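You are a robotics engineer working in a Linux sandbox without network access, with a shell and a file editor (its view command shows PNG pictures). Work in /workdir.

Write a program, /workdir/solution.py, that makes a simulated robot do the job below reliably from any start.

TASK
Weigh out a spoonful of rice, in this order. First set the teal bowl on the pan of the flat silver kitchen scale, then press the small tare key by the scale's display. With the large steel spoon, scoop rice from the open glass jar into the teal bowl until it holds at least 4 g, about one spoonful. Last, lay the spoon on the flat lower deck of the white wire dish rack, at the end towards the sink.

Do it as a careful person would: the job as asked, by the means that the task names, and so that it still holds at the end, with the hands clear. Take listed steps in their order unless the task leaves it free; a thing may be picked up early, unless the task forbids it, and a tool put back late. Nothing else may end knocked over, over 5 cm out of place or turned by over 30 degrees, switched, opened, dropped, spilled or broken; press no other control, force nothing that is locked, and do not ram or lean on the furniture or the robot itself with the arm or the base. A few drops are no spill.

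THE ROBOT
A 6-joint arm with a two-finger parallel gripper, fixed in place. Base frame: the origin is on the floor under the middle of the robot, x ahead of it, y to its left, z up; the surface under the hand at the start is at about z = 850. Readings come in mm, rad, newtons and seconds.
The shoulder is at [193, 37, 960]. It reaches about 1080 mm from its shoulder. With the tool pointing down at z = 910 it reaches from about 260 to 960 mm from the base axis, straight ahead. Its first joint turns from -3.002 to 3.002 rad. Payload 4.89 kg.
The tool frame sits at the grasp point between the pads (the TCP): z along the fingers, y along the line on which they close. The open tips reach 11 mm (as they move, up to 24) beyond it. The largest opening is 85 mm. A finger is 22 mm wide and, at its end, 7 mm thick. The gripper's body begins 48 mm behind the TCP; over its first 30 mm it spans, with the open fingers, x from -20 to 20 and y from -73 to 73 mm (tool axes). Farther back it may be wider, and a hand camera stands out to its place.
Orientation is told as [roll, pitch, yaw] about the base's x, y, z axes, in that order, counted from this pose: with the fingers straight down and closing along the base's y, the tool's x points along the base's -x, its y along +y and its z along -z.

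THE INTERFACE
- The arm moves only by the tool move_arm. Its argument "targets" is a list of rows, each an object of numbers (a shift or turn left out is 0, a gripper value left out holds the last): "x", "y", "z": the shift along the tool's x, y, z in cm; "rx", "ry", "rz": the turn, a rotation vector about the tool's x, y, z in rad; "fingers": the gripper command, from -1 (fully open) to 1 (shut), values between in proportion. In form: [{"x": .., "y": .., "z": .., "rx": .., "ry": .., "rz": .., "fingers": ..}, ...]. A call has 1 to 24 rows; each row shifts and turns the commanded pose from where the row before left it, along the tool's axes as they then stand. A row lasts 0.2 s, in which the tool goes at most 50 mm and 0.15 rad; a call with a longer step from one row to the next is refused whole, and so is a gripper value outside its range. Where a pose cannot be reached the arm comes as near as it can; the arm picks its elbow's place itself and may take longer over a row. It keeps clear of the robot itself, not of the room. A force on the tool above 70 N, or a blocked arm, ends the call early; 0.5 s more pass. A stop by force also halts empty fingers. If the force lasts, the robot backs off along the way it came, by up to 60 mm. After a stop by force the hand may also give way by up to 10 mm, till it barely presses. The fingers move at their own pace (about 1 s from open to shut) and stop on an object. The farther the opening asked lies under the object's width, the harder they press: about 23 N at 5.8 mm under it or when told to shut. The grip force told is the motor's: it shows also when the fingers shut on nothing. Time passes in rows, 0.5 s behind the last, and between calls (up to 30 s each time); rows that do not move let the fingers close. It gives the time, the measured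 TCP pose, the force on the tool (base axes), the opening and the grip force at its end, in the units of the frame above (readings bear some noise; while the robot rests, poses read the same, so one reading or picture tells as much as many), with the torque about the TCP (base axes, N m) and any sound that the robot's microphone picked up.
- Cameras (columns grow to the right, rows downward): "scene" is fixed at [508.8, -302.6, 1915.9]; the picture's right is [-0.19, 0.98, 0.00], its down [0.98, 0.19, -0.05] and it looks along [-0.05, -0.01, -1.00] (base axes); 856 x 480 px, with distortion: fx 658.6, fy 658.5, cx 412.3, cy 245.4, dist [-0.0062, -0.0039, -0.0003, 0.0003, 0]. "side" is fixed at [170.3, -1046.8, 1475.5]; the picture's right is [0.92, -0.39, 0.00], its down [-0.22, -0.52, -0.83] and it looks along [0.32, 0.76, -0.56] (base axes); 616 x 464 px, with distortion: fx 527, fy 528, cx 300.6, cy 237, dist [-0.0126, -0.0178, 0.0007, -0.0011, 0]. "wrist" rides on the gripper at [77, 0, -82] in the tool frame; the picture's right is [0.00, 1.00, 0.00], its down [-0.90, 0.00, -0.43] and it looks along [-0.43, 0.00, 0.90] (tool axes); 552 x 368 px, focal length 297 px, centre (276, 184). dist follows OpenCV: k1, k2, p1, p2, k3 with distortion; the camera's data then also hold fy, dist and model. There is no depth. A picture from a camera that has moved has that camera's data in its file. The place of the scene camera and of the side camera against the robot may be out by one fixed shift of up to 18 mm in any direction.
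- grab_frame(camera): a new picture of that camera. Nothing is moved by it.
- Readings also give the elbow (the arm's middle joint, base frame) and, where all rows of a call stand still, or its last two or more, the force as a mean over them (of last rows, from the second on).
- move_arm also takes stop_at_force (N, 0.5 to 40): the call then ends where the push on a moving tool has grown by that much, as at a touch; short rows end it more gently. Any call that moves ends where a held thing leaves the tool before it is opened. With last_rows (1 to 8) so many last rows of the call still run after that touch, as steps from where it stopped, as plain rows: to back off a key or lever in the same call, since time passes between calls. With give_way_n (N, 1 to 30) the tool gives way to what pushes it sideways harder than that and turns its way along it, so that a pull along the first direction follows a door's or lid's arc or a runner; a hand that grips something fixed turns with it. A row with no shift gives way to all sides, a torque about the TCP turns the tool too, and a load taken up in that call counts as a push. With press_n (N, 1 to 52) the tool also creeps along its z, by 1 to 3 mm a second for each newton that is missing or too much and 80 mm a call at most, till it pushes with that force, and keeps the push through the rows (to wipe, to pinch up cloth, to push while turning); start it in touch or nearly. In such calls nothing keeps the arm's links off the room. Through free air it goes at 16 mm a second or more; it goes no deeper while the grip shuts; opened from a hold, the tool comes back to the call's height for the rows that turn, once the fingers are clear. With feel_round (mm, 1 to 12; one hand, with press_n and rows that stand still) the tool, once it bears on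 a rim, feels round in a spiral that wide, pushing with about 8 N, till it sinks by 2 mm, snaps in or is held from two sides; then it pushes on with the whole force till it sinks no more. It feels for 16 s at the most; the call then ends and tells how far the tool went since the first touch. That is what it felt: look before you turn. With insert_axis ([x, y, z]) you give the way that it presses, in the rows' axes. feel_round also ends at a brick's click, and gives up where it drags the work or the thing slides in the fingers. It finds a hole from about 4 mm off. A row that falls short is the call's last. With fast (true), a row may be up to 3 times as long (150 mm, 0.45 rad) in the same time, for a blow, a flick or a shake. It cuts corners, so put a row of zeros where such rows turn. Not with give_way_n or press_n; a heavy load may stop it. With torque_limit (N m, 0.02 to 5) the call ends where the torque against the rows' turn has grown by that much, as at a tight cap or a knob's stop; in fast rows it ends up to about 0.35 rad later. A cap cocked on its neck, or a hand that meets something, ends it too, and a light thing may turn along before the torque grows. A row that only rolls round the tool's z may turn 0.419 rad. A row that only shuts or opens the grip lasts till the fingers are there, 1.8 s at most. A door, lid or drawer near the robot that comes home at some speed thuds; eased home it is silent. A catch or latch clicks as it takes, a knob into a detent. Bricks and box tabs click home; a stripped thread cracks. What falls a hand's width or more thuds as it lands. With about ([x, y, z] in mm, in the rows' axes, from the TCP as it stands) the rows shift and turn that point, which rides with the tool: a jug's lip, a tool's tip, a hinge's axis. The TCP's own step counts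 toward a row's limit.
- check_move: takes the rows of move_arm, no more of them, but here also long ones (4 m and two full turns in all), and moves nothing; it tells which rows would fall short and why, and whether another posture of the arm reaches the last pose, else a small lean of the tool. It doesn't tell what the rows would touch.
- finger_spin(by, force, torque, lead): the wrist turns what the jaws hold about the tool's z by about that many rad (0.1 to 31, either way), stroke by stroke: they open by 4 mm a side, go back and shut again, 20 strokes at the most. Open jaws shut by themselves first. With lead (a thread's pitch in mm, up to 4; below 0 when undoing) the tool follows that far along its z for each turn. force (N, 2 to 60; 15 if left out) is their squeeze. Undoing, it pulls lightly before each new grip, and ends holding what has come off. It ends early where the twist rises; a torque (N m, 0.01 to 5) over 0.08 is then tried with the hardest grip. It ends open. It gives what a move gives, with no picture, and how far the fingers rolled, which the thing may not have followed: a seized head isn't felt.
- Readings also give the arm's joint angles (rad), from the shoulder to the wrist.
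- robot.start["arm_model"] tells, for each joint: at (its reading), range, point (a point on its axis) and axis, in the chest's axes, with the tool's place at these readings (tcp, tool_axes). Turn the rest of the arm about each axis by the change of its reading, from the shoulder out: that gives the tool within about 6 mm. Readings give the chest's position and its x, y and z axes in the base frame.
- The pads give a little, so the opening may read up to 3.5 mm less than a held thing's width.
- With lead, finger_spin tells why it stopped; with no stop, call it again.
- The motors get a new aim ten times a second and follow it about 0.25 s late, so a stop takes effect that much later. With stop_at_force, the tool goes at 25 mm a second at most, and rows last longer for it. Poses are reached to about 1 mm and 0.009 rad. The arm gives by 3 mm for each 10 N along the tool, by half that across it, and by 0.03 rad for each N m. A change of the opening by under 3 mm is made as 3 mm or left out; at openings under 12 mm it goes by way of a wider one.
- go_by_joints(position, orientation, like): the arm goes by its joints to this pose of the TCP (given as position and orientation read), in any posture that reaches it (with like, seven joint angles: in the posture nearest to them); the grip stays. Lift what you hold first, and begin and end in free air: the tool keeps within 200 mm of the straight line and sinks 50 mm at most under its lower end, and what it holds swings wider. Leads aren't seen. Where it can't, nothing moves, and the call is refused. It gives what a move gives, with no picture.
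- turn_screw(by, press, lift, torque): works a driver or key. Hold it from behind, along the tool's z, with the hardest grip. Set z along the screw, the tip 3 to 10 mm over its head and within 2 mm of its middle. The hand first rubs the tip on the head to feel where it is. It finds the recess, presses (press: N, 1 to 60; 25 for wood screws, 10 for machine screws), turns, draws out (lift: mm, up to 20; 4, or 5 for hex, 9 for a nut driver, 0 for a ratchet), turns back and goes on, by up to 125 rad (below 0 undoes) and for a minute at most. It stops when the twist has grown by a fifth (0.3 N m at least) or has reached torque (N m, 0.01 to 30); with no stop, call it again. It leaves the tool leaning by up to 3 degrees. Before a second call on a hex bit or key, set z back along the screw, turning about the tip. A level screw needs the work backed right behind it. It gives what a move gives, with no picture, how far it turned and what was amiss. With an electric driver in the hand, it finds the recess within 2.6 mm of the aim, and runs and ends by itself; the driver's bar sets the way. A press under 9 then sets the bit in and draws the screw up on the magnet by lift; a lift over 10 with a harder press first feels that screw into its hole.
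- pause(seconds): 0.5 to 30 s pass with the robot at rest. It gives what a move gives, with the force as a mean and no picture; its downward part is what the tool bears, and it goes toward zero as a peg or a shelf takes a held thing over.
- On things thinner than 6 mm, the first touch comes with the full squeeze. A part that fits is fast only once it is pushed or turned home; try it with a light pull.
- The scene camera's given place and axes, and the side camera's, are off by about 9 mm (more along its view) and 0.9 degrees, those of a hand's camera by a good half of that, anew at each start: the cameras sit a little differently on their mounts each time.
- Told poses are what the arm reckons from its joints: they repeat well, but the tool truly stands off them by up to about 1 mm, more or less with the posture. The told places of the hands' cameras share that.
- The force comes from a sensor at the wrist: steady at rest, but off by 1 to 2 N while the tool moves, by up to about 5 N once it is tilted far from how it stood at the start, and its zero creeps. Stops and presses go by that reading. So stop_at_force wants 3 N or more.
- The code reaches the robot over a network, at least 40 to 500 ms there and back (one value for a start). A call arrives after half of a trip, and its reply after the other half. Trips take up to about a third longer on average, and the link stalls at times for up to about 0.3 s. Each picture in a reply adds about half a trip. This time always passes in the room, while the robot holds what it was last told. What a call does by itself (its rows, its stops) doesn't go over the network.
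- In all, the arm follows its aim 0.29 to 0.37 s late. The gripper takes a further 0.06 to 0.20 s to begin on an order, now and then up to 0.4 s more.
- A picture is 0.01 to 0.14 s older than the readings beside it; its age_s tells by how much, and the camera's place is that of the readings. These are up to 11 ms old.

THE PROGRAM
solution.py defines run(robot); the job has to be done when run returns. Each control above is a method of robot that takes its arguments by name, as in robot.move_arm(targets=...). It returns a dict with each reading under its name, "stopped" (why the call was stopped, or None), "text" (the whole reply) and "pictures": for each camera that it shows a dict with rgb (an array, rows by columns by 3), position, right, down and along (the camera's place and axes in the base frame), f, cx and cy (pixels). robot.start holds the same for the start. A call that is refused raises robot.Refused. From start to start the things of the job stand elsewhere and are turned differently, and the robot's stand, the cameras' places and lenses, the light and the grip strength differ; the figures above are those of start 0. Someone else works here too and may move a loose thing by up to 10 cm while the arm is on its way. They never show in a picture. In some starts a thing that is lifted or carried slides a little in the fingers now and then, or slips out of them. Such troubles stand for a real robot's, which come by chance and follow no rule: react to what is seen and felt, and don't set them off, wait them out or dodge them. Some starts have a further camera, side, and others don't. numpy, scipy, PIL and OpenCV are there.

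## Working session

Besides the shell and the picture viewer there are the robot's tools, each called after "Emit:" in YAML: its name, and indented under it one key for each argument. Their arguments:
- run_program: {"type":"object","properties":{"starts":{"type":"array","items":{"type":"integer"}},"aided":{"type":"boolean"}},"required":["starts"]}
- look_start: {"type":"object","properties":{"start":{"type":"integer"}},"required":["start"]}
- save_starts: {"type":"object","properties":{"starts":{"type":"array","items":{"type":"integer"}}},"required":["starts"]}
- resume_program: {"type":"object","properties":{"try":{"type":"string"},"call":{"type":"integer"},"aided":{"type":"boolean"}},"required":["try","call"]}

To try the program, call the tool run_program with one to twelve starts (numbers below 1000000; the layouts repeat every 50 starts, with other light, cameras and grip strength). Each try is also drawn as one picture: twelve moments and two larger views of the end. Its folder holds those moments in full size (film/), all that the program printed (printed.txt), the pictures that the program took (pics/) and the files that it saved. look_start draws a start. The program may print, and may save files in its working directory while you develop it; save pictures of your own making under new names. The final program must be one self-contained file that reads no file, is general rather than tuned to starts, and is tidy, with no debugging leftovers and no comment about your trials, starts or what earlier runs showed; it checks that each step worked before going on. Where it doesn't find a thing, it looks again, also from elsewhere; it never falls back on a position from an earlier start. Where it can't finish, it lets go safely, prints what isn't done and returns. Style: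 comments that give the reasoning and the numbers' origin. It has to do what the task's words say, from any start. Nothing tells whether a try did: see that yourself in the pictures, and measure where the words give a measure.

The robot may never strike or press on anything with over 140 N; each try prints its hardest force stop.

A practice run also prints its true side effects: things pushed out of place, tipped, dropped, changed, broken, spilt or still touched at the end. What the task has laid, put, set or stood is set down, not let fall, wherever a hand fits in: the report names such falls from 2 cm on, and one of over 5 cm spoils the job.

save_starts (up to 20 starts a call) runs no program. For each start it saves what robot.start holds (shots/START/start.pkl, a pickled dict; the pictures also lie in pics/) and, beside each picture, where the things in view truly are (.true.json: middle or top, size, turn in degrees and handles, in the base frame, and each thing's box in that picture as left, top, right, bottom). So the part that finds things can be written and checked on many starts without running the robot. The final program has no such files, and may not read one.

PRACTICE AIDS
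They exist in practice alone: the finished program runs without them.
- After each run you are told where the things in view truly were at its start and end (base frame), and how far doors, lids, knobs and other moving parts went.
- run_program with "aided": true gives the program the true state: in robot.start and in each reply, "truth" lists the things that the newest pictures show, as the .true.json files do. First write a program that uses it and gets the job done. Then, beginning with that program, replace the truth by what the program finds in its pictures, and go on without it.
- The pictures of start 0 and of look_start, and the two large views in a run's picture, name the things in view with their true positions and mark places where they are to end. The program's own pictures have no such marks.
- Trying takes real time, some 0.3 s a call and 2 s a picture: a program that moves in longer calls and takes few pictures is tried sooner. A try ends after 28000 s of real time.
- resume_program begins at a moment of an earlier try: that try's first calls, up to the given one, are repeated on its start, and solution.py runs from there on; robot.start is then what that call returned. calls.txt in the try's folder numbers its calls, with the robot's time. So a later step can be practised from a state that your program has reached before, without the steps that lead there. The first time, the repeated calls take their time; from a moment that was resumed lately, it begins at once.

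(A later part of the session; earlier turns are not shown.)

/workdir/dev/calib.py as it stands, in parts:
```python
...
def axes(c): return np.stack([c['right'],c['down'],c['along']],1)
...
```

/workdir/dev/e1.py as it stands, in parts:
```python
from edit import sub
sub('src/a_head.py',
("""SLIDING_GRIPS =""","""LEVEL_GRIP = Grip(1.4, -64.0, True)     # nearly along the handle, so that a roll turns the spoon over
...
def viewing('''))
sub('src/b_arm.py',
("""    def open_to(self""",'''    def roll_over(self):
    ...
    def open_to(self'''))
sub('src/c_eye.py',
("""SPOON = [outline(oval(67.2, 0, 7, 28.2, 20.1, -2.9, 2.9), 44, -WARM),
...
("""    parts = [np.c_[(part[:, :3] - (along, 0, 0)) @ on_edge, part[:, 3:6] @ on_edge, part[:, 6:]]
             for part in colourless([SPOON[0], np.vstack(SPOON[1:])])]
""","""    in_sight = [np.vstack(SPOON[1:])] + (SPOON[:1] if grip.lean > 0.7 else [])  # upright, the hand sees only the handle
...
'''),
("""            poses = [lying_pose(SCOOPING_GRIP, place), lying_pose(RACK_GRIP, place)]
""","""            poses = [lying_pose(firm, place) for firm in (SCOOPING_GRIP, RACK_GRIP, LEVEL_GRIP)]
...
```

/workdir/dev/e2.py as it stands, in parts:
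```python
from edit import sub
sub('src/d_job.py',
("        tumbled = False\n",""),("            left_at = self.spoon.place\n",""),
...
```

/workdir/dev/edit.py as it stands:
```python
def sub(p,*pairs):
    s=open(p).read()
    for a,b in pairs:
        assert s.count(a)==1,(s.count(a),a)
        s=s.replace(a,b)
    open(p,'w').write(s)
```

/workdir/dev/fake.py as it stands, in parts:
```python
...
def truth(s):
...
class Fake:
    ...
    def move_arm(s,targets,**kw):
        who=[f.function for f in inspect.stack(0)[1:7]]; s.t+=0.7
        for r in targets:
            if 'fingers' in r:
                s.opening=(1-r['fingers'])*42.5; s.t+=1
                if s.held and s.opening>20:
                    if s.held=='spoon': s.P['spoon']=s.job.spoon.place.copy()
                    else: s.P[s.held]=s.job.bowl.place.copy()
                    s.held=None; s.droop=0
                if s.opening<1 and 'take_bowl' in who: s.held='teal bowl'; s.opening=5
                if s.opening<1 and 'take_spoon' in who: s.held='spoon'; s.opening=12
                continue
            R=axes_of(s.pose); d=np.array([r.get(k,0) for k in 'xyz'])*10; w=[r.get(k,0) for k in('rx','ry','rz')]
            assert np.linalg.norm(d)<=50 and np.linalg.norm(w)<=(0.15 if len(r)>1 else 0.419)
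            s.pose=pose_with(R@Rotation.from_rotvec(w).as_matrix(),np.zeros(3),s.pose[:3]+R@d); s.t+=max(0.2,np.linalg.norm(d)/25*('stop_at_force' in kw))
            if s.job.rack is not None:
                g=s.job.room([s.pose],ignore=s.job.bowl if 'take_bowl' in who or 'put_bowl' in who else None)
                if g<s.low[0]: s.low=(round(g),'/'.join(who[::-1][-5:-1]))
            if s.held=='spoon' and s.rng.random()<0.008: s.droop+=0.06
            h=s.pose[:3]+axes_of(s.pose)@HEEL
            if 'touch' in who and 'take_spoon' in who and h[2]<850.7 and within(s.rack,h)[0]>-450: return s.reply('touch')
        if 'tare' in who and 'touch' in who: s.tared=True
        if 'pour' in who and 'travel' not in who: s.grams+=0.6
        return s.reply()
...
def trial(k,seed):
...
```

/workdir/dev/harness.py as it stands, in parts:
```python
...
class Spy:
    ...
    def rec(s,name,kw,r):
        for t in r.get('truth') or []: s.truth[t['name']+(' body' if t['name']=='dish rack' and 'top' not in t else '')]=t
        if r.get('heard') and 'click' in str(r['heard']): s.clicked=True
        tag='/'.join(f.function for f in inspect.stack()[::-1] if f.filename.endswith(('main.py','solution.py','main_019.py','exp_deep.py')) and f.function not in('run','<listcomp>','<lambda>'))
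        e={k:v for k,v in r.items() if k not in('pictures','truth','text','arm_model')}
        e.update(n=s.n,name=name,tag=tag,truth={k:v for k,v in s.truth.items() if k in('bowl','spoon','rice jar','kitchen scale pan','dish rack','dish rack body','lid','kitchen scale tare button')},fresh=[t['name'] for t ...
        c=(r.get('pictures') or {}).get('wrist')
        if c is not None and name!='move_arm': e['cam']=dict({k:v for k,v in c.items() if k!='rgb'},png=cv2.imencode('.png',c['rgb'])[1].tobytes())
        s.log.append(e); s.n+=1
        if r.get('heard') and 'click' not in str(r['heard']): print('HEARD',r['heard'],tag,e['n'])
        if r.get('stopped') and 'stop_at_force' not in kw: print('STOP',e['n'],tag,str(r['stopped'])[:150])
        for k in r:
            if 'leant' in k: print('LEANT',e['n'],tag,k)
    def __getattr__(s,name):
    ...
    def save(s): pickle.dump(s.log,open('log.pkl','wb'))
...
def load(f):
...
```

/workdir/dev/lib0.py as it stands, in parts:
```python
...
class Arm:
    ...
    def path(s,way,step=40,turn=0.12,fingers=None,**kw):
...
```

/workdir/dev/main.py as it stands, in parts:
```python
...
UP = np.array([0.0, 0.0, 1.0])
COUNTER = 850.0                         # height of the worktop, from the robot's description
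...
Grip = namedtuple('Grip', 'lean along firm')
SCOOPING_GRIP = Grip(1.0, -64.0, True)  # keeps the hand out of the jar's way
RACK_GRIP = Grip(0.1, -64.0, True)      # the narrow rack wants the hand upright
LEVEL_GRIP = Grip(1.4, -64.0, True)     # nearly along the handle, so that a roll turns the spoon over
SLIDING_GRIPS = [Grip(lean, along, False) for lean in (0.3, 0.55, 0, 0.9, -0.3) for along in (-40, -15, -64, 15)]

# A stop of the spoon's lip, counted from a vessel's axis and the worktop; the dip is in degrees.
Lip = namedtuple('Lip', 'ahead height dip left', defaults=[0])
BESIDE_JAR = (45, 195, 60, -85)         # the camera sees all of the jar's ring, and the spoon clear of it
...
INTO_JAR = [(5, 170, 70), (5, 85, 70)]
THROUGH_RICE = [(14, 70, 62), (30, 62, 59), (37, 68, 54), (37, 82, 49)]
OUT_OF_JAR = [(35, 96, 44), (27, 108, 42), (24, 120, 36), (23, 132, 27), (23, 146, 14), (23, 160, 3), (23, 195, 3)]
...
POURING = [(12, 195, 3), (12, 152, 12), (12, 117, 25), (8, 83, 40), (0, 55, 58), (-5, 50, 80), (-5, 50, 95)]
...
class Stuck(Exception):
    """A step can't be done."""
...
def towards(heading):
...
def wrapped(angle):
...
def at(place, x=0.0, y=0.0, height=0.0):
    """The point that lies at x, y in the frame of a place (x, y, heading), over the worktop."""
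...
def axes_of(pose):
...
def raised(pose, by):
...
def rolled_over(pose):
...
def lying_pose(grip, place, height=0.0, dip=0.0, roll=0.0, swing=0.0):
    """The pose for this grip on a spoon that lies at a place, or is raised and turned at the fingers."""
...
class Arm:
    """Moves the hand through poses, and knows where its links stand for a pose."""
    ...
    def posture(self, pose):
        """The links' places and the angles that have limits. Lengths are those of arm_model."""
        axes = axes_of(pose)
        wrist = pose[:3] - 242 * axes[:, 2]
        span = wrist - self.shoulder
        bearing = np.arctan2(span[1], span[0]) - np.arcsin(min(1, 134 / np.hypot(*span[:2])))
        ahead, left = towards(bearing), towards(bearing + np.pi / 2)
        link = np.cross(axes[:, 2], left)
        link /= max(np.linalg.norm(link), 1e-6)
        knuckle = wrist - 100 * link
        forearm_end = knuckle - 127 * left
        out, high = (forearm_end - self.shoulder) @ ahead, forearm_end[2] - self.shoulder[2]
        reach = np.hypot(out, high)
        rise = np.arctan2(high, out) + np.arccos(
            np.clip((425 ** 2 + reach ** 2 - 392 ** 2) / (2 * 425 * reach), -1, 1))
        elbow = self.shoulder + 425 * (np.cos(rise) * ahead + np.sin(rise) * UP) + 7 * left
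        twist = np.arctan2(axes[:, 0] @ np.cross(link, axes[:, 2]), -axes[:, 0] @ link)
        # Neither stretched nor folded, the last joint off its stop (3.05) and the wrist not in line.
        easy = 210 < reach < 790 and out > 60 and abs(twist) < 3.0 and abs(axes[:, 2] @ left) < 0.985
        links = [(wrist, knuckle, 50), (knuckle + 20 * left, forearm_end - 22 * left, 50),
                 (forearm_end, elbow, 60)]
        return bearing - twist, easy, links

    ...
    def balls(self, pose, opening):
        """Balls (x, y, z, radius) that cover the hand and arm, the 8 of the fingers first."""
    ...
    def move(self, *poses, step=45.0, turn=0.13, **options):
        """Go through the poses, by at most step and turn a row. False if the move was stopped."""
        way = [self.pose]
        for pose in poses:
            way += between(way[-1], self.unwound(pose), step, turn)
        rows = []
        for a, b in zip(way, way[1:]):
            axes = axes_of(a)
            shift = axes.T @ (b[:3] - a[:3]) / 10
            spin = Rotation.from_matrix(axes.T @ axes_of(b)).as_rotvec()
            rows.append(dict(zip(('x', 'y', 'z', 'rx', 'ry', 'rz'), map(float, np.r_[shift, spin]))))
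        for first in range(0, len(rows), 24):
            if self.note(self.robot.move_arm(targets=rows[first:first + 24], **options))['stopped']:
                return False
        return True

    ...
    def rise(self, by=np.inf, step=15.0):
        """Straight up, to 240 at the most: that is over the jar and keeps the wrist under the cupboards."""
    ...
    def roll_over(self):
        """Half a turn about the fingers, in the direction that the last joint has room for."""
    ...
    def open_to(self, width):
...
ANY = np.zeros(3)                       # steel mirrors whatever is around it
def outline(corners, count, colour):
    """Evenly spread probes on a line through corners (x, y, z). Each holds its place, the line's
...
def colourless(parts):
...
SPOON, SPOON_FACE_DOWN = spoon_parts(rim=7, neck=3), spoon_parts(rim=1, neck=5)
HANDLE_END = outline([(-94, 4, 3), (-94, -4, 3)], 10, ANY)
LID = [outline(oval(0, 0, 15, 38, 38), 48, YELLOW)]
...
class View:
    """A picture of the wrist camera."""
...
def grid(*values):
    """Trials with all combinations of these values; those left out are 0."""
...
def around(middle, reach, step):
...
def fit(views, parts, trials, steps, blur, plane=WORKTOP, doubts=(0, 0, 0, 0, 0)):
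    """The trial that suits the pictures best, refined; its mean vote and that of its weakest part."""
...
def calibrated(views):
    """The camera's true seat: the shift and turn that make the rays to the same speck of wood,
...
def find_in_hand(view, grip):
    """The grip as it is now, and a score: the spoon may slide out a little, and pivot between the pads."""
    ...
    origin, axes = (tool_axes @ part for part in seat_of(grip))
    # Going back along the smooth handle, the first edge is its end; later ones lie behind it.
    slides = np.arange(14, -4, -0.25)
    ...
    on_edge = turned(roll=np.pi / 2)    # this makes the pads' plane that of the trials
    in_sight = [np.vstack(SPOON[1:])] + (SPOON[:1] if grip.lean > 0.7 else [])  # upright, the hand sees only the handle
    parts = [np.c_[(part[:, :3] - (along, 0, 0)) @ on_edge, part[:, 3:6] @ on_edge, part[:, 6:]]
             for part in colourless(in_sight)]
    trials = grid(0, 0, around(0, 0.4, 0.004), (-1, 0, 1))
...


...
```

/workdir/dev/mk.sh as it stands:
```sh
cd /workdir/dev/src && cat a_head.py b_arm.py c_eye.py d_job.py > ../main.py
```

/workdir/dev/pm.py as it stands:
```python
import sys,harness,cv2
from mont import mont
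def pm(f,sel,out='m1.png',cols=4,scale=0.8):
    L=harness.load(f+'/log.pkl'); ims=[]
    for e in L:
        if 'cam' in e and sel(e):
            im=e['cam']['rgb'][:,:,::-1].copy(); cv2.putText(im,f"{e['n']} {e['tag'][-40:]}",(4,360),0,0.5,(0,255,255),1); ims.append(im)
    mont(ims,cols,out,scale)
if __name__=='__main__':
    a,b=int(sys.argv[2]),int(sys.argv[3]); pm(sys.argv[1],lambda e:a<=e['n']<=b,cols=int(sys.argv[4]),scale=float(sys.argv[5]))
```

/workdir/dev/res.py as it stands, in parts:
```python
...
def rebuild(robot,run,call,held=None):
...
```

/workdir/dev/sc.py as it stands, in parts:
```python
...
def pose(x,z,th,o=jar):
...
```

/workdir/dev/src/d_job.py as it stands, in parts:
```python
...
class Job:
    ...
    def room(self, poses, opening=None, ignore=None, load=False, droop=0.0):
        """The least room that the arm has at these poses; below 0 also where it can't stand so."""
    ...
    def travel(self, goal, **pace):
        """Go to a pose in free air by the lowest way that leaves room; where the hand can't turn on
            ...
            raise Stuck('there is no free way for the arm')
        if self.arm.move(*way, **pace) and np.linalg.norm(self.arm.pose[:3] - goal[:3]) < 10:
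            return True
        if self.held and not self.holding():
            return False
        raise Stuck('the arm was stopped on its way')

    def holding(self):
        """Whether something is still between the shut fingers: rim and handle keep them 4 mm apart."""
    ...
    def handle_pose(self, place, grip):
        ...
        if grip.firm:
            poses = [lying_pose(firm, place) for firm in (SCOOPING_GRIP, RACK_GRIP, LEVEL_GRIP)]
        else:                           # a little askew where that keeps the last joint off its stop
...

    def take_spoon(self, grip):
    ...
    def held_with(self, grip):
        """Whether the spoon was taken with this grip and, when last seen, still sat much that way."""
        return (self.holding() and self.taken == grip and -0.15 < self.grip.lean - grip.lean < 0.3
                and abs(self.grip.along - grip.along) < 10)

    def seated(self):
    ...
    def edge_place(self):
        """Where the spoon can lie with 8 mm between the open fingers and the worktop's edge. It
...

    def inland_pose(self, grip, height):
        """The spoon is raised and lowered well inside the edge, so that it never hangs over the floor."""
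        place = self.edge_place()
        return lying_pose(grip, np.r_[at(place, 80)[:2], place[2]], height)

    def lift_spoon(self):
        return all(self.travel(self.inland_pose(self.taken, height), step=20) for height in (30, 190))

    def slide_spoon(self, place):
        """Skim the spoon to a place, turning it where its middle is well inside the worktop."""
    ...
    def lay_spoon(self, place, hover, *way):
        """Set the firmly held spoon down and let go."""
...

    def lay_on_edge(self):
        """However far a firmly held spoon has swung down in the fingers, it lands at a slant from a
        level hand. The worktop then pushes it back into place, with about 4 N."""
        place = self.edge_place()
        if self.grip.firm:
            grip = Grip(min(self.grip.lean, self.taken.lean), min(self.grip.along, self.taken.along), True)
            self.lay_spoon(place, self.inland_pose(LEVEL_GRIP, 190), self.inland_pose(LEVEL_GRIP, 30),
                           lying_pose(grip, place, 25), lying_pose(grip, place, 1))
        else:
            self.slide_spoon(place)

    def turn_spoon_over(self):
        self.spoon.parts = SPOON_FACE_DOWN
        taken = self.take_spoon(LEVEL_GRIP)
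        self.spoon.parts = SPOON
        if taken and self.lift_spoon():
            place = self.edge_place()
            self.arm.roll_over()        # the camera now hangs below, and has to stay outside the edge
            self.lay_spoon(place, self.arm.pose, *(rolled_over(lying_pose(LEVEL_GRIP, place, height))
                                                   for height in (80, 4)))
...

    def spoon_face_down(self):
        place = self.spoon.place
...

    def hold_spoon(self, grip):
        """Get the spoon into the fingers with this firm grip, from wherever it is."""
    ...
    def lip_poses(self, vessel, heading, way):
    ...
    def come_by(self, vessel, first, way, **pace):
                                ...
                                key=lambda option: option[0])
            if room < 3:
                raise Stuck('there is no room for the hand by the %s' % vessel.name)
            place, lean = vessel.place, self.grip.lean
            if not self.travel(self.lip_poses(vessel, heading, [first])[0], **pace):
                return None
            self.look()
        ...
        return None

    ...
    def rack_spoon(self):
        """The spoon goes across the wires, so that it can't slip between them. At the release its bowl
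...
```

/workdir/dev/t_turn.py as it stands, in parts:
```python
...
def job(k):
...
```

```bash
cd /workdir/dev; cat > ../solution.py <<'E'
import sys; sys.path.insert(0,'/workdir/dev')
import pickle
from main import *
def run(robot):
    arm=Arm(robot); arm.open_to(12); rng=np.random.default_rng(0); out=[]
    arm.move(np.r_[550*towards(-0.6)+(COUNTER+300)*UP,0,0,-0.6])
    def row(a,b):
        A=axes_of(a); return dict(zip(('x','y','z','rx','ry','rz'),map(float,np.r_[A.T@(b[:3]-a[:3])/10,Rotation.from_matrix(A.T@axes_of(b)).as_rotvec()])))
    arm.move(np.r_[arm.pose[:5],0.9])
    while len(out)<700:
        p=np.r_[rng.uniform(450,800)*towards(rng.uniform(-0.9,0))+(COUNTER+rng.uniform(0,250))*UP,0,rng.uniform(1.0,1.5),rng.uniform(0,2.4)]
        w=p[:3]-242*axes_of(p)[:,2]-arm.shoulder
        if np.hypot(*w[:2])<200: continue
        b=np.arctan2(w[1],w[0])-np.arcsin(134/np.hypot(*w[:2]))
        if axes_of(p)[:,2]@towards(b+np.pi/2)>-0.87 or not arm.posture(p)[1]: continue
        mid=np.r_[p[:4],0.5,p[5]]
        r=robot.check_move(targets=[row(arm.pose,mid),row(mid,p)])
        out.append((p,r['text']))
    pickle.dump((arm.shoulder,out),open('chk.pkl','wb')); print(out[0][1][:600], list(r))
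E
```

```text
(no output)
```

Emit:
run_program:
  starts: [0]
  aided: true

```text
start 0: the program ran to its end; ended at 50 s after 703 calls; force stops 0; side effects: none; picture: runs/030_start0/film.png
truly, at the start (base frame, mm): bowl middle [608.0, -102.0, 880.0], turned -50.0 degrees; kitchen scale pan top [317.0, -572.0, 868.0], turned -129.0 degrees; kitchen scale tare button middle [202.0, -549.0, 869.0], slid to -0.0 (shut 0.0, open 2.0); spoon middle [417.0, -266.0, 853.0], turned 67.0 degrees; rice jar middle [458.0, -431.0, 924.0], turned 37.0 degrees; dish rack top [703.0, -566.0, 901.0], turned -129.0 degrees; kitchen scale middle [303.0, -561.0, 859.0], turned -129.0 degrees
truly, at the end (base frame, mm): bowl middle [608.0, -102.0, 880.0], turned -50.0 degrees; kitchen scale pan top [317.0, -572.0, 868.0], turned -129.0 degrees; kitchen scale tare button middle [202.0, -549.0, 869.0], slid to -0.0 (shut 0.0, open 2.0); spoon middle [417.0, -266.0, 853.0], turned 67.0 degrees; rice jar middle [458.0, -431.0, 924.0], turned 37.0 degrees; dish rack top [703.0, -566.0, 901.0], turned -129.0 degrees; lid middle [584.0, -390.0, 858.0], turned 141.0 degrees; kitchen scale middle [303.0, -561.0, 859.0], turned -129.0 degrees
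truly, parts that move: kitchen scale tare button slides from 0 (shut) to 2 (open) mm: -0 at the start, -0 to -0 on the way, -0 at the end
every row is in reach ['stopped', 'text', 'every row is in reach', 'truth', 'pictures']
```

```bash
cd /workdir/dev; cat > t_self.py <<'E'
import pickle,numpy as np,cv2,collections,re
from main import *
sh,out=pickle.load(open('../runs/030_start0/chk.pkl','rb'))
arm=Arm.__new__(Arm); arm.shoulder=sh
print(collections.Counter(re.sub(r'[-\d.]+','#',t)[:170] for _,t in out).most_common(6))
D=[]
for p,t in out:
    if 'row 1' in t: continue
    w=p[:3]-242*axes_of(p)[:,2]-sh; b=np.arctan2(w[1],w[0])-np.arcsin(134/np.hypot(*w[:2])); left=towards(b+np.pi/2)
    y,_,links=arm.posture(p); link=(links[0][0]-links[0][1])/100; fore=links[2][0]-links[2][1]; fore/=np.linalg.norm(fore)
    B=arm.balls(p,12); H,F=B[:44],B[-14:]
    d=np.linalg.norm(H[:,None,:3]-F[:,:3],axis=2)-H[:,3:]-F[:,3]
    D.append((np.arccos(axes_of(p)[:,2]@left),wrapped(b-y),np.arctan2(np.cross(fore,link)@left,fore@link),d.min(),d.min(axis=1).argmin()//4,'body' in t,'every row' in t,np.linalg.norm(links[2][0]-sh)))
D=np.array(D); np.save('self.npy',D)
im=np.full((400,1200,3),255,np.uint8)
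for k,(i,lo,hi) in enumerate(((1,-3.2,3.2),(2,-3.2,3.2),(3,-20,80))):
    for r in D: cv2.circle(im,(int(400*k+400*(r[i]-lo)/(hi-lo)),int(400-(r[0]-2.6)*1000)),2,(0,0,255) if r[5] else (0,160,0) if r[6] else (255,0,0),-1)
    cv2.line(im,(400*k,0),(400*k,400),0)
cv2.imwrite('m1.png',im)
E
python3 t_self.py
```

```text
[('every row is in reach', 651), ("would fall short: row # (row #: the arm would meet the robot's body; short by # mm and # rad; no clear posture reaches the last pose from here; it does with the tool turn", 45), ("would fall short: row # (row #: the arm would meet the robot's body; short by # mm and # rad; another posture of the arm reaches the last pose)", 4)]
```

View /workdir/dev/m1.png

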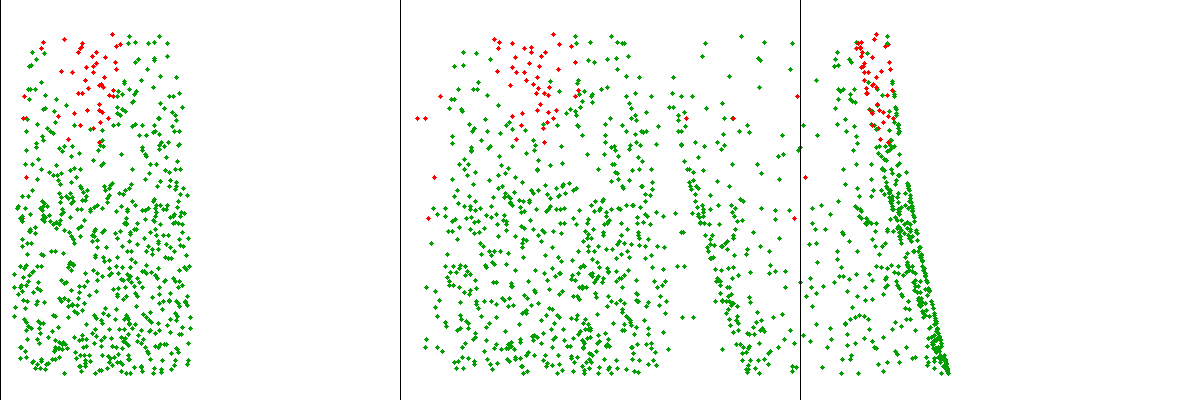

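```bash
cd /workdir/dev; cat > e3.py <<'E'
from edit import sub
sub('src/a_head.py',
("""LEVEL_GRIP = Grip(1.4, -64.0, True)     # nearly along the handle, so that a roll turns the spoon over
""",""),
("""
# A stop of the spoon's lip""","""# The fingers' way (inland, height) from and to that place; it keeps the spoon over the worktop. The
# way down is an arc about the lip, so that a spoon which hangs in the fingers is pushed level, unjammed.
LIFTING = [(80, 30), (80, 190)]
LAYING = [(130, 190), (130, 150), (95, 133), (60, 102), (35, 61), (25, 30), (0, 22), (0, 1)]

# A stop of the spoon's lip"""))
sub('src/b_arm.py',
("""        # Neither stretched nor folded, the last joint off its stop (3.05) and the wrist not in line.
        easy = 210 < reach < 790 and out > 60 and abs(twist) < 3.0 and abs(axes[:, 2] @ left) < 0.985
""","""        # Neither stretched nor folded, the last joint off its stop (3.05), and the hand neither in line
        # with the wrist nor bent back against the forearm (check_move allows that up to -0.935).
        easy = 210 < reach < 790 and out > 60 and abs(twist) < 3.0 and -0.93 < axes[:, 2] @ left < 0.985
"""),
('''False if the move was stopped."""''','''False if it stopped or fell short."""'''),
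("""                return False
        return True

    def touch""","""                return False
        return np.linalg.norm(self.pose[:3] - way[-1][:3]) < 10

    def touch"""))
sub('src/d_job.py',
("if self.arm.move(*way, **pace) and np.linalg.norm(self.arm.pose[:3] - goal[:3]) < 10:","if self.arm.move(*way, **pace):"),
("[lying_pose(firm, place) for firm in (SCOOPING_GRIP, RACK_GRIP, LEVEL_GRIP)]","[lying_pose(SCOOPING_GRIP, place), lying_pose(RACK_GRIP, place)]"),
('''    def inland_pose(self, grip, height):
        """The spoon is raised and lowered well inside the edge, so that it never hangs over the floor."""
        place = self.edge_place()
        return lying_pose(grip, np.r_[at(place, 80)[:2], place[2]], height)

    def lift_spoon(self):
        return all(self.travel(self.inland_pose(self.taken, height), step=20) for height in (30, 190))
''','''    def edge_poses(self, grip, way):
        place = self.edge_place()
        return [lying_pose(grip, np.r_[at(place, inland)[:2], place[2]], height) for inland, height in way]

    def lift_spoon(self):
        return all(self.travel(pose, step=30) for pose in self.edge_poses(self.taken, LIFTING))
'''))
s=open('src/d_job.py').read()
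a=s.index("    def lay_on_edge(self)"); b=s.index("    def spoon_face_down")
s=s[:a]+'''    def lay_on_edge(self):
        place = self.edge_place()
        if self.grip.firm:              # the worktop itself pushes a drooping spoon back up, with about 4 N
            grip = Grip(min(self.grip.lean, self.taken.lean), min(self.grip.along, self.taken.along), True)
            self.lay_spoon(place, *self.edge_poses(SCOOPING_GRIP, LAYING[:-2]), *self.edge_poses(grip, LAYING[-2:]))
        else:
            self.slide_spoon(place)

    def turn_spoon_over(self):
        self.spoon.parts = SPOON_FACE_DOWN
        taken = self.take_spoon(SCOOPING_GRIP)
        self.spoon.parts = SPOON
        if taken and self.lift_spoon():
            self.arm.roll_over()
            self.lay_spoon(self.edge_place(), *map(rolled_over, self.edge_poses(SCOOPING_GRIP, LAYING)))
            self.arm.rise(90)
            self.arm.roll_over()

'''+s[b:]
open('src/d_job.py','w').write(s)
E
python3 e3.py; sh mk.sh; sed -i 's/s.rng.random()<0.008/s.rng.random()<0.015/' fake.py; python3 fake.py "[0]" "range(20)" | cut -c1-80
cat > ../solution.py <<'E'
import sys; sys.path.insert(0,'/workdir/dev')
import harness,res
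from main import *
def go(robot):
    J=res.rebuild(robot,'027_start60',155); J.dropped=True
    J.hold_spoon(SCOOPING_GRIP); print(J.grip)
    J.rack_spoon(); print(J.grip)
def run(robot): harness.go(robot,go)
E
sed -i "s/if 'leant' in k: print('LEANT',e\['n'\],tag,k)/if 'leant' in k or 'out of reach' in k: print('NOTE',e['n'],tag,k,str(r[k])[-60:])/" harness.py
```

```text
0 0 None Done. 502 (-3, 'trial/run/tare/touch') {'miss scale': 1, 'miss spoon': 
1 0 None Done. 345 (-100, 'fill_bowl/pour/come_by/travel') {'miss scale': 1, 'mi
2 0 None Done. 445 (-3, 'trial/run/tare/touch') {'miss scale': 2, 'miss spoon': 
3 0 None Done. 431 (-3, 'trial/run/tare/touch') {'miss scale': 1, 'miss spoon': 
4 0 None Done. 513 (-3, 'trial/run/tare/touch') {'noway30': 1, 'miss scale': 1, 
5 0 None Done. 427 (-3, 'trial/run/tare/touch') {'miss scale': 2, 'miss spoon': 
6 0 None Not done: scooping the rice, laying the spoon in the rack (there is no 
7 0 None Done. 338 (-3, 'trial/run/tare/touch') {'miss scale': 1, 'miss spoon': 
8 0 None Done. 397 (-3, 'trial/run/tare/touch') {'miss scale': 1, 'miss spoon': 
9 0 None Done. 383 (-3, 'trial/run/tare/touch') {'miss scale': 2, 'miss spoon': 
10 0 None Done. 493 (-3, 'trial/run/tare/touch') {'miss scale': 1, 'miss spoon':
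11 0 None Done. 377 (-3, 'trial/run/tare/touch') {'miss scale': 1, 'miss spoon':
12 0 None Done. 546 (-3, 'trial/run/tare/touch') {'noway30': 3, 'miss scale': 1,
13 0 None Done. 432 (-3, 'trial/run/tare/touch') {'miss scale': 2, 'miss spoon':
14 0 None Done. 495 (-3, 'trial/run/tare/touch') {'miss scale': 2, 'miss spoon':
15 0 None Done. 440 (-3, 'trial/run/tare/touch') {'miss scale': 3, 'noway30': 1,
16 0 None Done. 440 (-3, 'trial/run/tare/touch') {'miss scale': 1, 'miss spoon':
17 0 None Done. 421 (-3, 'trial/run/tare/touch') {'miss scale': 1, 'miss spoon':
18 0 None Done. 443 (-3, 'trial/run/tare/touch') {'miss scale': 1, 'miss spoon':
19 0 None Done. 381 (-3, 'trial/run/tare/touch') {'miss scale': 1, 'miss spoon':
```

Emit:
resume_program:
  try: "027_start60"
  call: 155
  aided: true

```text
start 60: the program ran to its end; ended at 938 s after 235 calls; force stops 0; side effects: spoon is still touched; picture: runs/031_start60/film.png
truly, at the start (base frame, mm): bowl middle [673.0, -70.0, 880.0], turned -102.0 degrees; kitchen scale pan top [344.0, -517.0, 868.0], turned -129.0 degrees; kitchen scale tare button middle [228.0, -495.0, 869.0], slid to -0.0 (shut 0.0, open 2.0); spoon middle [492.0, -175.0, 853.0], turned -129.0 degrees; rice jar middle [390.0, -346.0, 924.0], turned -78.0 degrees; dish rack top [729.0, -508.0, 901.0], turned -129.0 degrees; lid middle [609.0, -333.0, 858.0], turned 141.0 degrees
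truly, at the end (base frame, mm): bowl middle [345.0, -517.0, 898.0], turned -102.0 degrees; kitchen scale pan top [344.0, -517.0, 868.0], turned -129.0 degrees; kitchen scale tare button middle [228.0, -495.0, 869.0], slid to -0.0 (shut 0.0, open 2.0); spoon middle [579.0, -132.0, 1043.0], turned -68.0 degrees; rice jar middle [390.0, -346.0, 924.0], turned -78.0 degrees; dish rack top [729.0, -508.0, 901.0], turned -129.0 degrees; lid middle [609.0, -333.0, 858.0], turned 141.0 degrees
truly, parts that move: kitchen scale tare button slides from 0 (shut) to 2 (open) mm: -0 at the start, -0 to -0 on the way, -0 at the end; left sink cupboard door turns from 0 (shut) to 88 (open) degrees: 0 at the start, 0 to 0 on the way, 0 at the end
STOP 0  stopped in row 5: the held thing left the tool; the commanded pose is now the measured one
Grip(lean=0.9998972069209145, along=np.float64(-63.75), firm=True)
STOP 80 go/rack_spoon/hold_spoon/lift_spoon/<genexpr>/travel/move stopped in row 5: the held thing left the tool; the commanded pose is now the measured one
Traceback (most recent call last):
  File "/workdir/dev/harness.py", line 27, in go
    try: run(s)
         ~~~^^^
  File "solution.py", line 7, in go
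    J.rack_spoon(); print(J.grip)
    ~~~~~~~~~~~~^^
  File "/workdir/dev/main.py", line 1136, in rack_spoon
    self.hold_spoon(RACK_GRIP)
    ~~~~~~~~~~~~~~~^^^^^^^^^^^
  File "/workdir/dev/main.py", line 1048, in hold_spoon
    raise Stuck('the spoon would not stay in the fingers')
main.Stuck: the spoon would not stay in the fingers

calls 236 pics 57 t None real 1424
```

```bash
cd /workdir/dev; python3 ll.py ../runs/031_start60 13 100 | grep -v "PIC\|take_spoon" | sed 's/go\///; s/array//g; s/<genexpr>.//' | cut -c1-170; python3 - <<'E'
from pm import pm
pm('../runs/031_start60',lambda e:('seated' in e['tag'] or 'face_down' in e['tag']) and e['n']<140,cols=3,scale=0.8)
E
```

```text
15 hold_spoon/turn_spoon_over/lift_spoon/travel 381.9 [-419.  234.   39.] o 12.0 F [3.4, 0.0, 1.2]  spoon (([-351.,  198.,   32.]), -29, 178)
16 hold_spoon/turn_spoon_over/lift_spoon/travel 384.6 [-420.  233.  199.] o 12.0 F [3.3, 0.1, 0.7]  spoon (([-352.,  196.,  192.]), -29, 178)
17 hold_spoon/turn_spoon_over/roll_over 389.0 [-420.  233.  199.] o 12.0 F [2.6, 0.8, 0.7]  spoon (([-386.,  215.,  132.]), -29, 67)
18 hold_spoon/turn_spoon_over/lay_spoon/travel 391.0 [-376.  211.  198.] o 12.0 F [2.8, 0.2, 1.2]  spoon (([-342.,  192.,  131.]), -28, 68)
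19 hold_spoon/turn_spoon_over/lay_spoon 396.9 [-432.  241.  117.] o 12.0 F [2.2, -0.9, 3.3]  spoon (([-381.,  214.,   64.]), -29, 44)
20 hold_spoon/turn_spoon_over/lay_spoon 402.9 [-487.  271.   32.] o 12.0 F [3.3, -0.6, 2.4]  spoon (([-423.,  236.,   12.]), -29, 6)
21 hold_spoon/turn_spoon_over/lay_spoon 405.2 [-491.  273.   12.] o 12.0 F [2.3, -0.5, 8.3]  spoon (([-427.,  238.,    7.]), -29, 8)
22 hold_spoon/turn_spoon_over/lay_spoon/release_spoon/open_to 407.8 [-491.  273.   12.] o 24.0 F [2.6, 0.2, 1.2]  spoon (([-427.,  238.,    3.]), -29, 0)
23 hold_spoon/turn_spoon_over/lay_spoon/release_spoon/rise 409.7 [-490.  273.   70.] o 24.0 F [2.6, 0.0, 0.9]  spoon (([-427.,  238.,    3.]), -29, 0)
24 hold_spoon/turn_spoon_over/rise 412.0 [-490.  272.  159.] o 24.0 F [3.4, 0.3, 1.4]  spoon (([-427.,  238.,    3.]), -29, 0)
25 hold_spoon/turn_spoon_over/roll_over 416.4 [-490.  272.  159.] o 24.0 F [3.2, -0.1, 1.3]  spoon (([-427.,  238.,    3.]), -29, 0)
27 hold_spoon/search/travel 423.0 [-373.  235.  276.] o 24.0 F [0.6, 0.0, 1.1]  spoon (([-427.,  238.,    3.]), -29, 0)
29 hold_spoon/spoon_face_down/look_at/travel 427.7 [-421.  188.  122.] o 24.0 F [1.2, -0.9, 0.0]  spoon (([-427.,  238.,    3.]), -29, 0)
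40 hold_spoon/lift_spoon/travel 448.3 [-419.  235.   38.] o 12.0 F [2.9, 0.7, 1.3]  spoon (([-352.,  198.,   33.]), -28, 1)
41 hold_spoon/lift_spoon/travel 451.0 [-419.  234.  199.] o 12.0 F [3.0, 0.4, 0.7]  spoon (([-353.,  197.,  194.]), -29, 1)
43 rack_spoon/hold_spoon/lay_on_edge/lay_spoon/travel 453.8 [-376.  210.  198.] o 12.0 F [3.6, 0.2, 0.6]  spoon (([-309.,  173.,  193.]), -29, 1)
44 rack_spoon/hold_spoon/lay_on_edge/lay_spoon 459.7 [-432.  240.  117.] o 12.0 F [2.6, 0.3, 1.4]  spoon (([-365.,  204.,  111.]), -28, 0)
45 rack_spoon/hold_spoon/lay_on_edge/lay_spoon 465.6 [-488.  271.   32.] o 12.0 F [3.2, -0.3, 1.0]  spoon (([-420.,  235.,   26.]), -28, 0)
46 rack_spoon/hold_spoon/lay_on_edge/lay_spoon 468.0 [-492.  272.   10.] o 12.0 F [2.2, 0.4, 1.5]  spoon (([-424.,  237.,    4.]), -28, 0)
47 rack_spoon/hold_spoon/lay_on_edge/lay_spoon/release_spoon/open_to 469.7 [-492.  272.   10.] o 23.5 F [2.6, 0.5, 1.8]  spoon (([-424.,  237.,    3.]), -28, 0)
48 rack_spoon/hold_spoon/lay_on_edge/lay_spoon/release_spoon/rise 471.8 [-492.  273.   70.] o 23.5 F [3.1, -0.1, 0.6]  spoon (([-424.,  237.,    3.]), -28, 0)
59 rack_spoon/hold_spoon/lift_spoon/travel 491.0 [-409.  229.   46.] o 12.0 F [0.2, 0.9, 0.6]  spoon (([-352.,  198.,   33.]), -29, 0)
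60 rack_spoon/hold_spoon/lift_spoon/travel 493.8 [-410.  228.  206.] o 12.0 F [1.2, 0.0, 0.3]  spoon (([-352.,  198.,  194.]), -29, 0)
62 rack_spoon/hold_spoon/lay_on_edge/lay_spoon/travel 497.6 [-376.  210.  199.] o 12.0 F [2.2, 0.4, 1.6]  spoon (([-331.,  186.,  242.]), -28, 51)
63 rack_spoon/hold_spoon/lay_on_edge/lay_spoon 503.5 [-428.  238.  119.] o 12.0 F [3.3, 0.3, 0.8]  spoon (([-383.,  214.,  163.]), -29, 52)
64 rack_spoon/hold_spoon/lay_on_edge/lay_spoon 509.4 [-475.  265.   37.] o 12.0 F [1.7, 0.4, 0.8]  spoon (([-417.,  234.,   50.]), -29, 22)
65 rack_spoon/hold_spoon/lay_on_edge/lay_spoon 512.2 [-480.  267.   16.] o 12.0 F [0.6, -0.2, 0.7]  spoon (([-422.,  236.,    3.]), -29, 0)
66 rack_spoon/hold_spoon/lay_on_edge/lay_spoon/release_spoon/open_to 513.8 [-480.  267.   16.] o 24.5 F [0.4, -0.3, 1.1]  spoon (([-422.,  236.,    3.]), -29, 0)
67 rack_spoon/hold_spoon/lay_on_edge/lay_spoon/release_spoon/rise 515.7 [-479.  268.   76.] o 24.5 F [0.0, 0.4, 0.3]  spoon (([-422.,  236.,    3.]), -29, 0)
69 rack_spoon/hold_spoon/search/travel 522.5 [-375.  235.  276.] o 24.5 F [0.2, -0.2, 0.9]  spoon (([-422.,  236.,    3.]), -29, 0)
80 rack_spoon/hold_spoon/lift_spoon/travel 545.6 [-409.  228.   46.] o 0.0 F [0.2, 0.8, 1.2] S spoon (([-356.,  200.,    3.]), -28, 0)
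82 rack_spoon/hold_spoon/search/travel 552.5 [-374.  235.  275.] o 0.0 F [-0.4, -1.0, 0.9]  spoon (([-356.,  200.,    3.]), -28, 0)
93 rack_spoon/hold_spoon/lay_on_edge/slide_spoon 577.3 [-454.  252.   30.] o 12.0 F [1.3, 1.0, 0.6]  spoon (([-422.,  235.,    6.]), -29, 0)
94 rack_spoon/hold_spoon/lay_on_edge/slide_spoon 578.6 [-454.  253.   27.] o 12.0 F [1.3, 0.8, 0.5]  spoon (([-422.,  235.,    4.]), -29, 0)
95 rack_spoon/hold_spoon/lay_on_edge/slide_spoon/release_spoon/open_to 580.4 [-454.  253.   27.] o 23.5 F [1.6, 0.1, 1.1]  spoon (([-422.,  236.,    3.]), -29, 0)
96 rack_spoon/hold_spoon/lay_on_edge/slide_spoon/release_spoon/rise 582.3 [-454.  253.   87.] o 23.5 F [1.4, 1.0, 0.9]  spoon (([-422.,  236.,    3.]), -29, 0)
```

View /workdir/dev/m1.png

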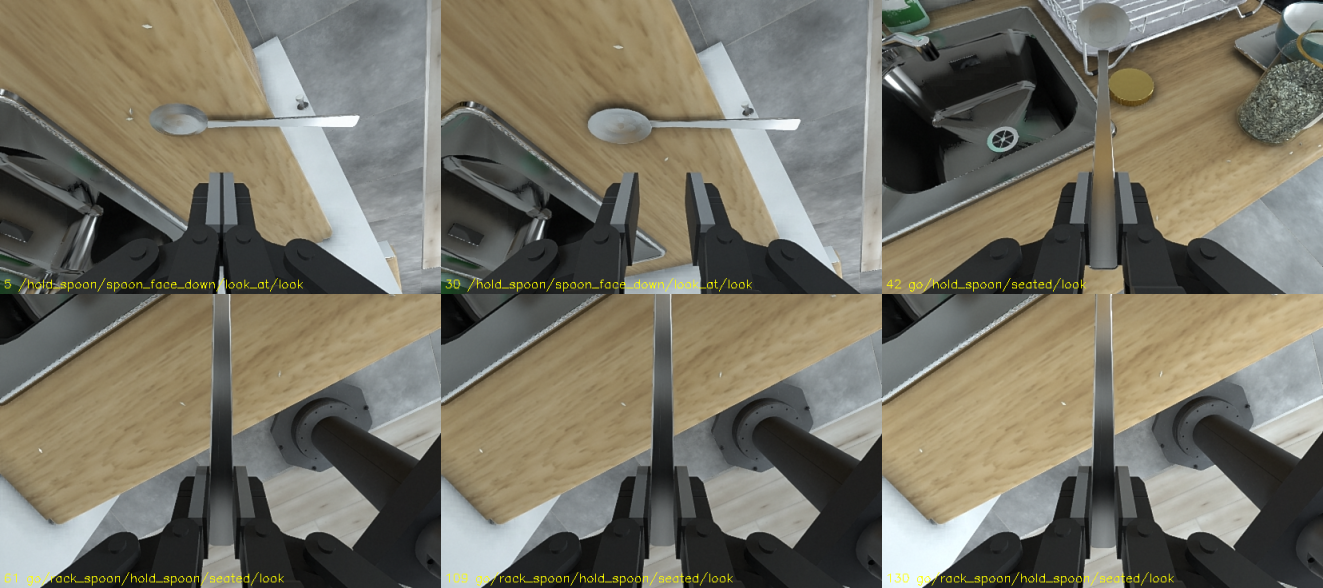

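```bash
cd /workdir/dev; cat > t_seat.py <<'E'
import sys,harness,numpy as np
from main import *
def mount_of(run):
    L=harness.load(f'../runs/{run}/log.pkl'); op=85; V=[]
    for e in L:
        op=e.get('opening',op)
        if 'cam' in e and e['tag'].startswith('survey/look_at'): V.append(View(e['cam'],op,np.zeros(6)))
    return calibrated(V)
if __name__=='__main__':
  for a in sys.argv[1:]:
    run,*base=a.split(':'); m=mount_of(base[0] if base else run); op=85
    for e in harness.load(f'../runs/{run}/log.pkl'):
        op=e.get('opening',op)
        if 'cam' in e and 'seated' in e['tag']:
            g,s=find_in_hand(View(e['cam'],op,m),RACK_GRIP if 'rack' in e['tag'] else SCOOPING_GRIP)
            print(run,e['n'],e['tag'],'lean %.2f along %.1f score %.2f'%(g.lean,g.along,s),'tilt',e['truth']['spoon']['tilt'])
E
python3 t_seat.py 031_start60:027_start60
```

```text
031_start60 42 go/hold_spoon/seated/look lean 1.00 along -63.8 score 0.36 tilt 1
031_start60 61 go/rack_spoon/hold_spoon/seated/look lean 0.49 along -63.8 score 0.65 tilt 0
031_start60 109 go/rack_spoon/hold_spoon/seated/look lean 0.50 along -63.2 score 0.63 tilt 0
031_start60 130 go/rack_spoon/hold_spoon/seated/look lean 0.49 along -62.2 score 0.57 tilt 4
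031_start60 151 go/rack_spoon/hold_spoon/seated/look lean 0.50 along -63.2 score 0.62 tilt 0
031_start60 172 go/rack_spoon/hold_spoon/seated/look lean 0.50 along -63.2 score 0.61 tilt 0
031_start60 193 go/rack_spoon/hold_spoon/seated/look lean 0.50 along -62.8 score 0.61 tilt 1
031_start60 214 go/rack_spoon/hold_spoon/seated/look lean 0.50 along -63.8 score 0.64 tilt 0
031_start60 235 go/rack_spoon/hold_spoon/seated/look lean 0.51 along -63.2 score 0.62 tilt 0
```

```bash
cd /workdir/dev; cat > e4.py <<'E'
from edit import sub
sub('src/c_eye.py',
("""    in_sight = [np.vstack(SPOON[1:])] + (SPOON[:1] if grip.lean > 0.7 else [])  # upright, the hand sees only the handle
""",""),
("colourless(in_sight)","colourless([SPOON[0], np.vstack(SPOON[1:])])"),
("""    # Going back along""","""    if grip == RACK_GRIP:               # the spoon's bowl is out of the picture, unless it has swung down
        return grip, fit([view], NECK, grid(0, around(0, 2, 0.2)), (0, 0.2, 0, 0, 0), 1.5, (tcp + origin, axes))[2]
    # Going back along"""),
("""HANDLE_END =""","""NECK = [outline([(-5, 4.1 * side, 3), (22, 3.2 * side, 3)], 15, ANY) for side in (-1, 1)]
HANDLE_END ="""))
sub('src/d_job.py',
("""            self.lay_spoon(self.edge_place(), *map(rolled_over, self.edge_poses(SCOOPING_GRIP, LAYING)))
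""","""            # Pushed level by more than a radian, the handle ends 6 mm lower on the pads.
            way = [raised(rolled_over(pose), 6) for pose in self.edge_poses(SCOOPING_GRIP, LAYING)]
            self.lay_spoon(self.edge_place(), *way)
"""))
E
python3 e4.py; sh mk.sh; python3 t_seat.py 031_start60:027_start60; python3 - <<'E'
# false positives: the neck check on pictures in which no handle is there
import harness,numpy as np,t_seat
from main import *
for run in ('027_start18','027_start56'):
    m=t_seat.mount_of(run); S=[]
    for e in harness.load(f'../runs/{run}/log.pkl'):
        if 'cam' in e and e['name']=='grab_frame': S.append(round(float(find_in_hand(View(e['cam'],12,m),RACK_GRIP)[1]),2))
    print(sorted(S)[-12:],len(S))
E
python3 - <<'E'
import fake,main,traceback
lg=main.Job.let_go
def l(s): traceback.print_exc(limit=-3); print(s.grip); lg(s)
main.Job.let_go=l
fake.trial(6,0)
E
```

```text
031_start60 42 go/hold_spoon/seated/look lean 1.00 along -63.8 score 0.36 tilt 1
031_start60 61 go/rack_spoon/hold_spoon/seated/look lean 0.10 along -64.0 score 0.53 tilt 0
031_start60 109 go/rack_spoon/hold_spoon/seated/look lean 0.10 along -64.0 score 0.53 tilt 0
031_start60 130 go/rack_spoon/hold_spoon/seated/look lean 0.10 along -64.0 score 0.43 tilt 4
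031_start60 151 go/rack_spoon/hold_spoon/seated/look lean 0.10 along -64.0 score 0.50 tilt 0
031_start60 172 go/rack_spoon/hold_spoon/seated/look lean 0.10 along -64.0 score 0.49 tilt 0
031_start60 193 go/rack_spoon/hold_spoon/seated/look lean 0.10 along -64.0 score 0.48 tilt 1
031_start60 214 go/rack_spoon/hold_spoon/seated/look lean 0.10 along -64.0 score 0.53 tilt 0
031_start60 235 go/rack_spoon/hold_spoon/seated/look lean 0.10 along -64.0 score 0.50 tilt 0
[0.09, 0.1, 0.11, 0.11, 0.12, 0.12, 0.12, 0.12, 0.15, 0.16, 0.17, 0.17] 55
[0.04, 0.04, 0.04, 0.05, 0.05, 0.06, 0.08, 0.08, 0.08, 0.1, 0.13, 0.33] 41
6 0 None Not done: scooping the rice, laying the spoon in the rack (there is no room for the hand by the teal bowl). 340 (-3, 'trial/run/tare/touch') {'miss scale': 2, 'noway30': 1, 'miss spoon': 1, 'miss jar': 1, 'take': 3, 'fd': 2}Traceback (most recent call last):
  File "/workdir/dev/main.py", line 1118, in fill_bowl
    self.pour()
    ~~~~~~~~~^^
  File "/workdir/dev/main.py", line 1106, in pour
    heading = self.come_by(self.bowl, POURING[0], POURING, step=15, turn=0.05)
  File "/workdir/dev/main.py", line 1070, in come_by
    raise Stuck('there is no room for the hand by the %s' % vessel.name)
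main.Stuck: there is no room for the hand by the teal bowl
```

```bash
cd /workdir/dev; cat > t_lean.py <<'E'
from t_turn import *
H=np.array([0,0.3,-0.3,0.6,-0.6,0.9,1.2])
for k in range(20):
    F,J=job(k); J.arm.opening=12; o=[]
    for v,way in ((J.jar,[BESIDE_JAR]+INTO_JAR+THROUGH_RICE+OUT_OF_JAR),(J.bowl,POURING)):
        for lean in (1.0,1.1,1.2,1.3,1.4,1.5,1.6):
            J.grip=Grip(lean,-66,True)
            r,h=max(((min(12,J.room(J.lip_poses(v,J.rack[2]-np.pi/2+h,way),ignore=v)),h) for h in H),key=lambda o:o[0])
            o.append('%4.1f'%h+('' if r==12 else '(%d)'%r))
        o.append('|')
    print(k,*o)
E
python3 t_lean.py
```

```text
0  0.0  0.0  0.0  0.0  0.6 -0.3(-2) -0.3(-23) |  0.0  0.0  0.0  0.3  0.3  0.3  0.0(-100) |
1  0.0  0.0  0.0  0.0  0.0  0.9 -0.3(-41) |  0.0  0.0  0.0  0.3  0.3 -0.6(-19) -0.6(-19) |
2  0.0  0.0  0.0  0.0  0.6 -0.3(-45) -0.3(-46) |  0.0  0.0  0.0  0.3  0.6 -0.6(-19) -0.6(-19) |
3  0.0  0.0  0.0  0.0  0.0  0.9  0.0(-100) |  0.0  0.0  0.0  0.3 -0.3  0.6  0.0(-100) |
4  0.0  0.0  0.0  0.0  0.0  0.0  0.0 |  0.0  0.0  0.0  0.3 -0.3  0.6 -0.6(-19) |
5  0.0  0.0  0.0  0.0  0.0  0.0  0.0(-100) |  0.0  0.0  0.0  0.3 -0.3  0.6  0.0(-100) |
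6  0.0  0.0  0.0  0.0  0.6  0.6  0.0(-100) |  0.0  0.0  0.0  0.3  0.3  0.0(-100)  0.0(-100) |
7  0.0  0.0  0.0  0.0  0.0  0.9 -0.3(-41) |  0.0  0.0  0.0  0.3 -0.3 -0.3 -0.6(-19) |
8  0.0  0.0  0.0  0.0 -0.3 -0.3 -0.3 |  0.0  0.0  0.0  0.3  0.3  0.3 -0.6(-19) |
9  0.0  0.0  0.0  0.6  0.6  0.6 -0.3(-39) |  0.0  0.0  0.0  0.3  0.3  0.3  0.0(-100) |
10  0.0  0.0  0.0  0.0  0.0  0.0  0.0 |  0.0  0.0  0.0  0.3 -0.3  0.6  0.0(-100) |
11  0.0  0.0  0.0  0.0  0.6 -0.3(0) -0.3(-12) |  0.0  0.0  0.0  0.3  0.3 -0.6(-19) -0.6(-19) |
12  0.0  0.0  0.0  0.0  0.0  0.0  0.0 |  0.0  0.0  0.0  0.3 -0.3  0.6  0.0(-100) |
13  0.0  0.0  0.0  0.0 -0.3 -0.3 -0.3 |  0.0  0.0  0.0  0.3  0.3  0.0(-100)  0.0(-100) |
14  0.0  0.0  0.0  0.0  0.0  0.9 -0.3(-32) |  0.0  0.0  0.0  0.3 -0.3 -0.3 -0.6(-19) |
15  0.0  0.0  0.0  0.0  0.0 -0.3 -0.3(9) |  0.0  0.0  0.0  0.3  0.6 -0.6(-19) -0.6(-19) |
16  0.0  0.0  0.0  0.0 -0.3 -0.3 -0.3 |  0.0  0.0  0.0  0.3  0.3 -0.6(-19) -0.6(-19) |
17  0.0  0.0  0.0  0.0  0.0  0.9 -0.3(-46) |  0.0  0.0  0.0  0.3  0.3 -0.6(-19) -0.6(-19) |
18  0.0  0.0  0.0  0.0 -0.3 -0.3 -0.3 |  0.0  0.0  0.0  0.3  0.3  0.0(-100)  0.0(-100) |
19  0.0  0.0  0.0  0.0 -0.3 -0.3 -0.3 |  0.0  0.0  0.0  0.3  0.3  0.3  0.0(-100) |
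```

```bash
cd /workdir/dev; cat > e5.py <<'E'
from edit import sub
sub('src/d_job.py',
("self.grip.lean - grip.lean < 0.3\n","self.grip.lean - grip.lean < 0.24\n"),
("""            if room < 3:
                raise Stuck('there is no room for the hand by the %s' % vessel.name)
""","""            if room < 3:
                if self.held_with(SCOOPING_GRIP):
                    raise Stuck('there is no room for the hand by the %s' % vessel.name)
                break
"""))
E
python3 e5.py; sh mk.sh
cat > ../solution.py <<'E'
import sys; sys.path.insert(0,'/workdir/dev')
import harness,res
from main import *
def go(robot):
    J=res.rebuild(robot,'027_start18',165,RACK_GRIP)
    ok=J.lift_spoon() and J.seated(); print(ok,robot.truth['spoon'])
    J.rack_spoon(); print(J.grip)
def run(robot): harness.go(robot,go)
E
```

```text
(no output)
```

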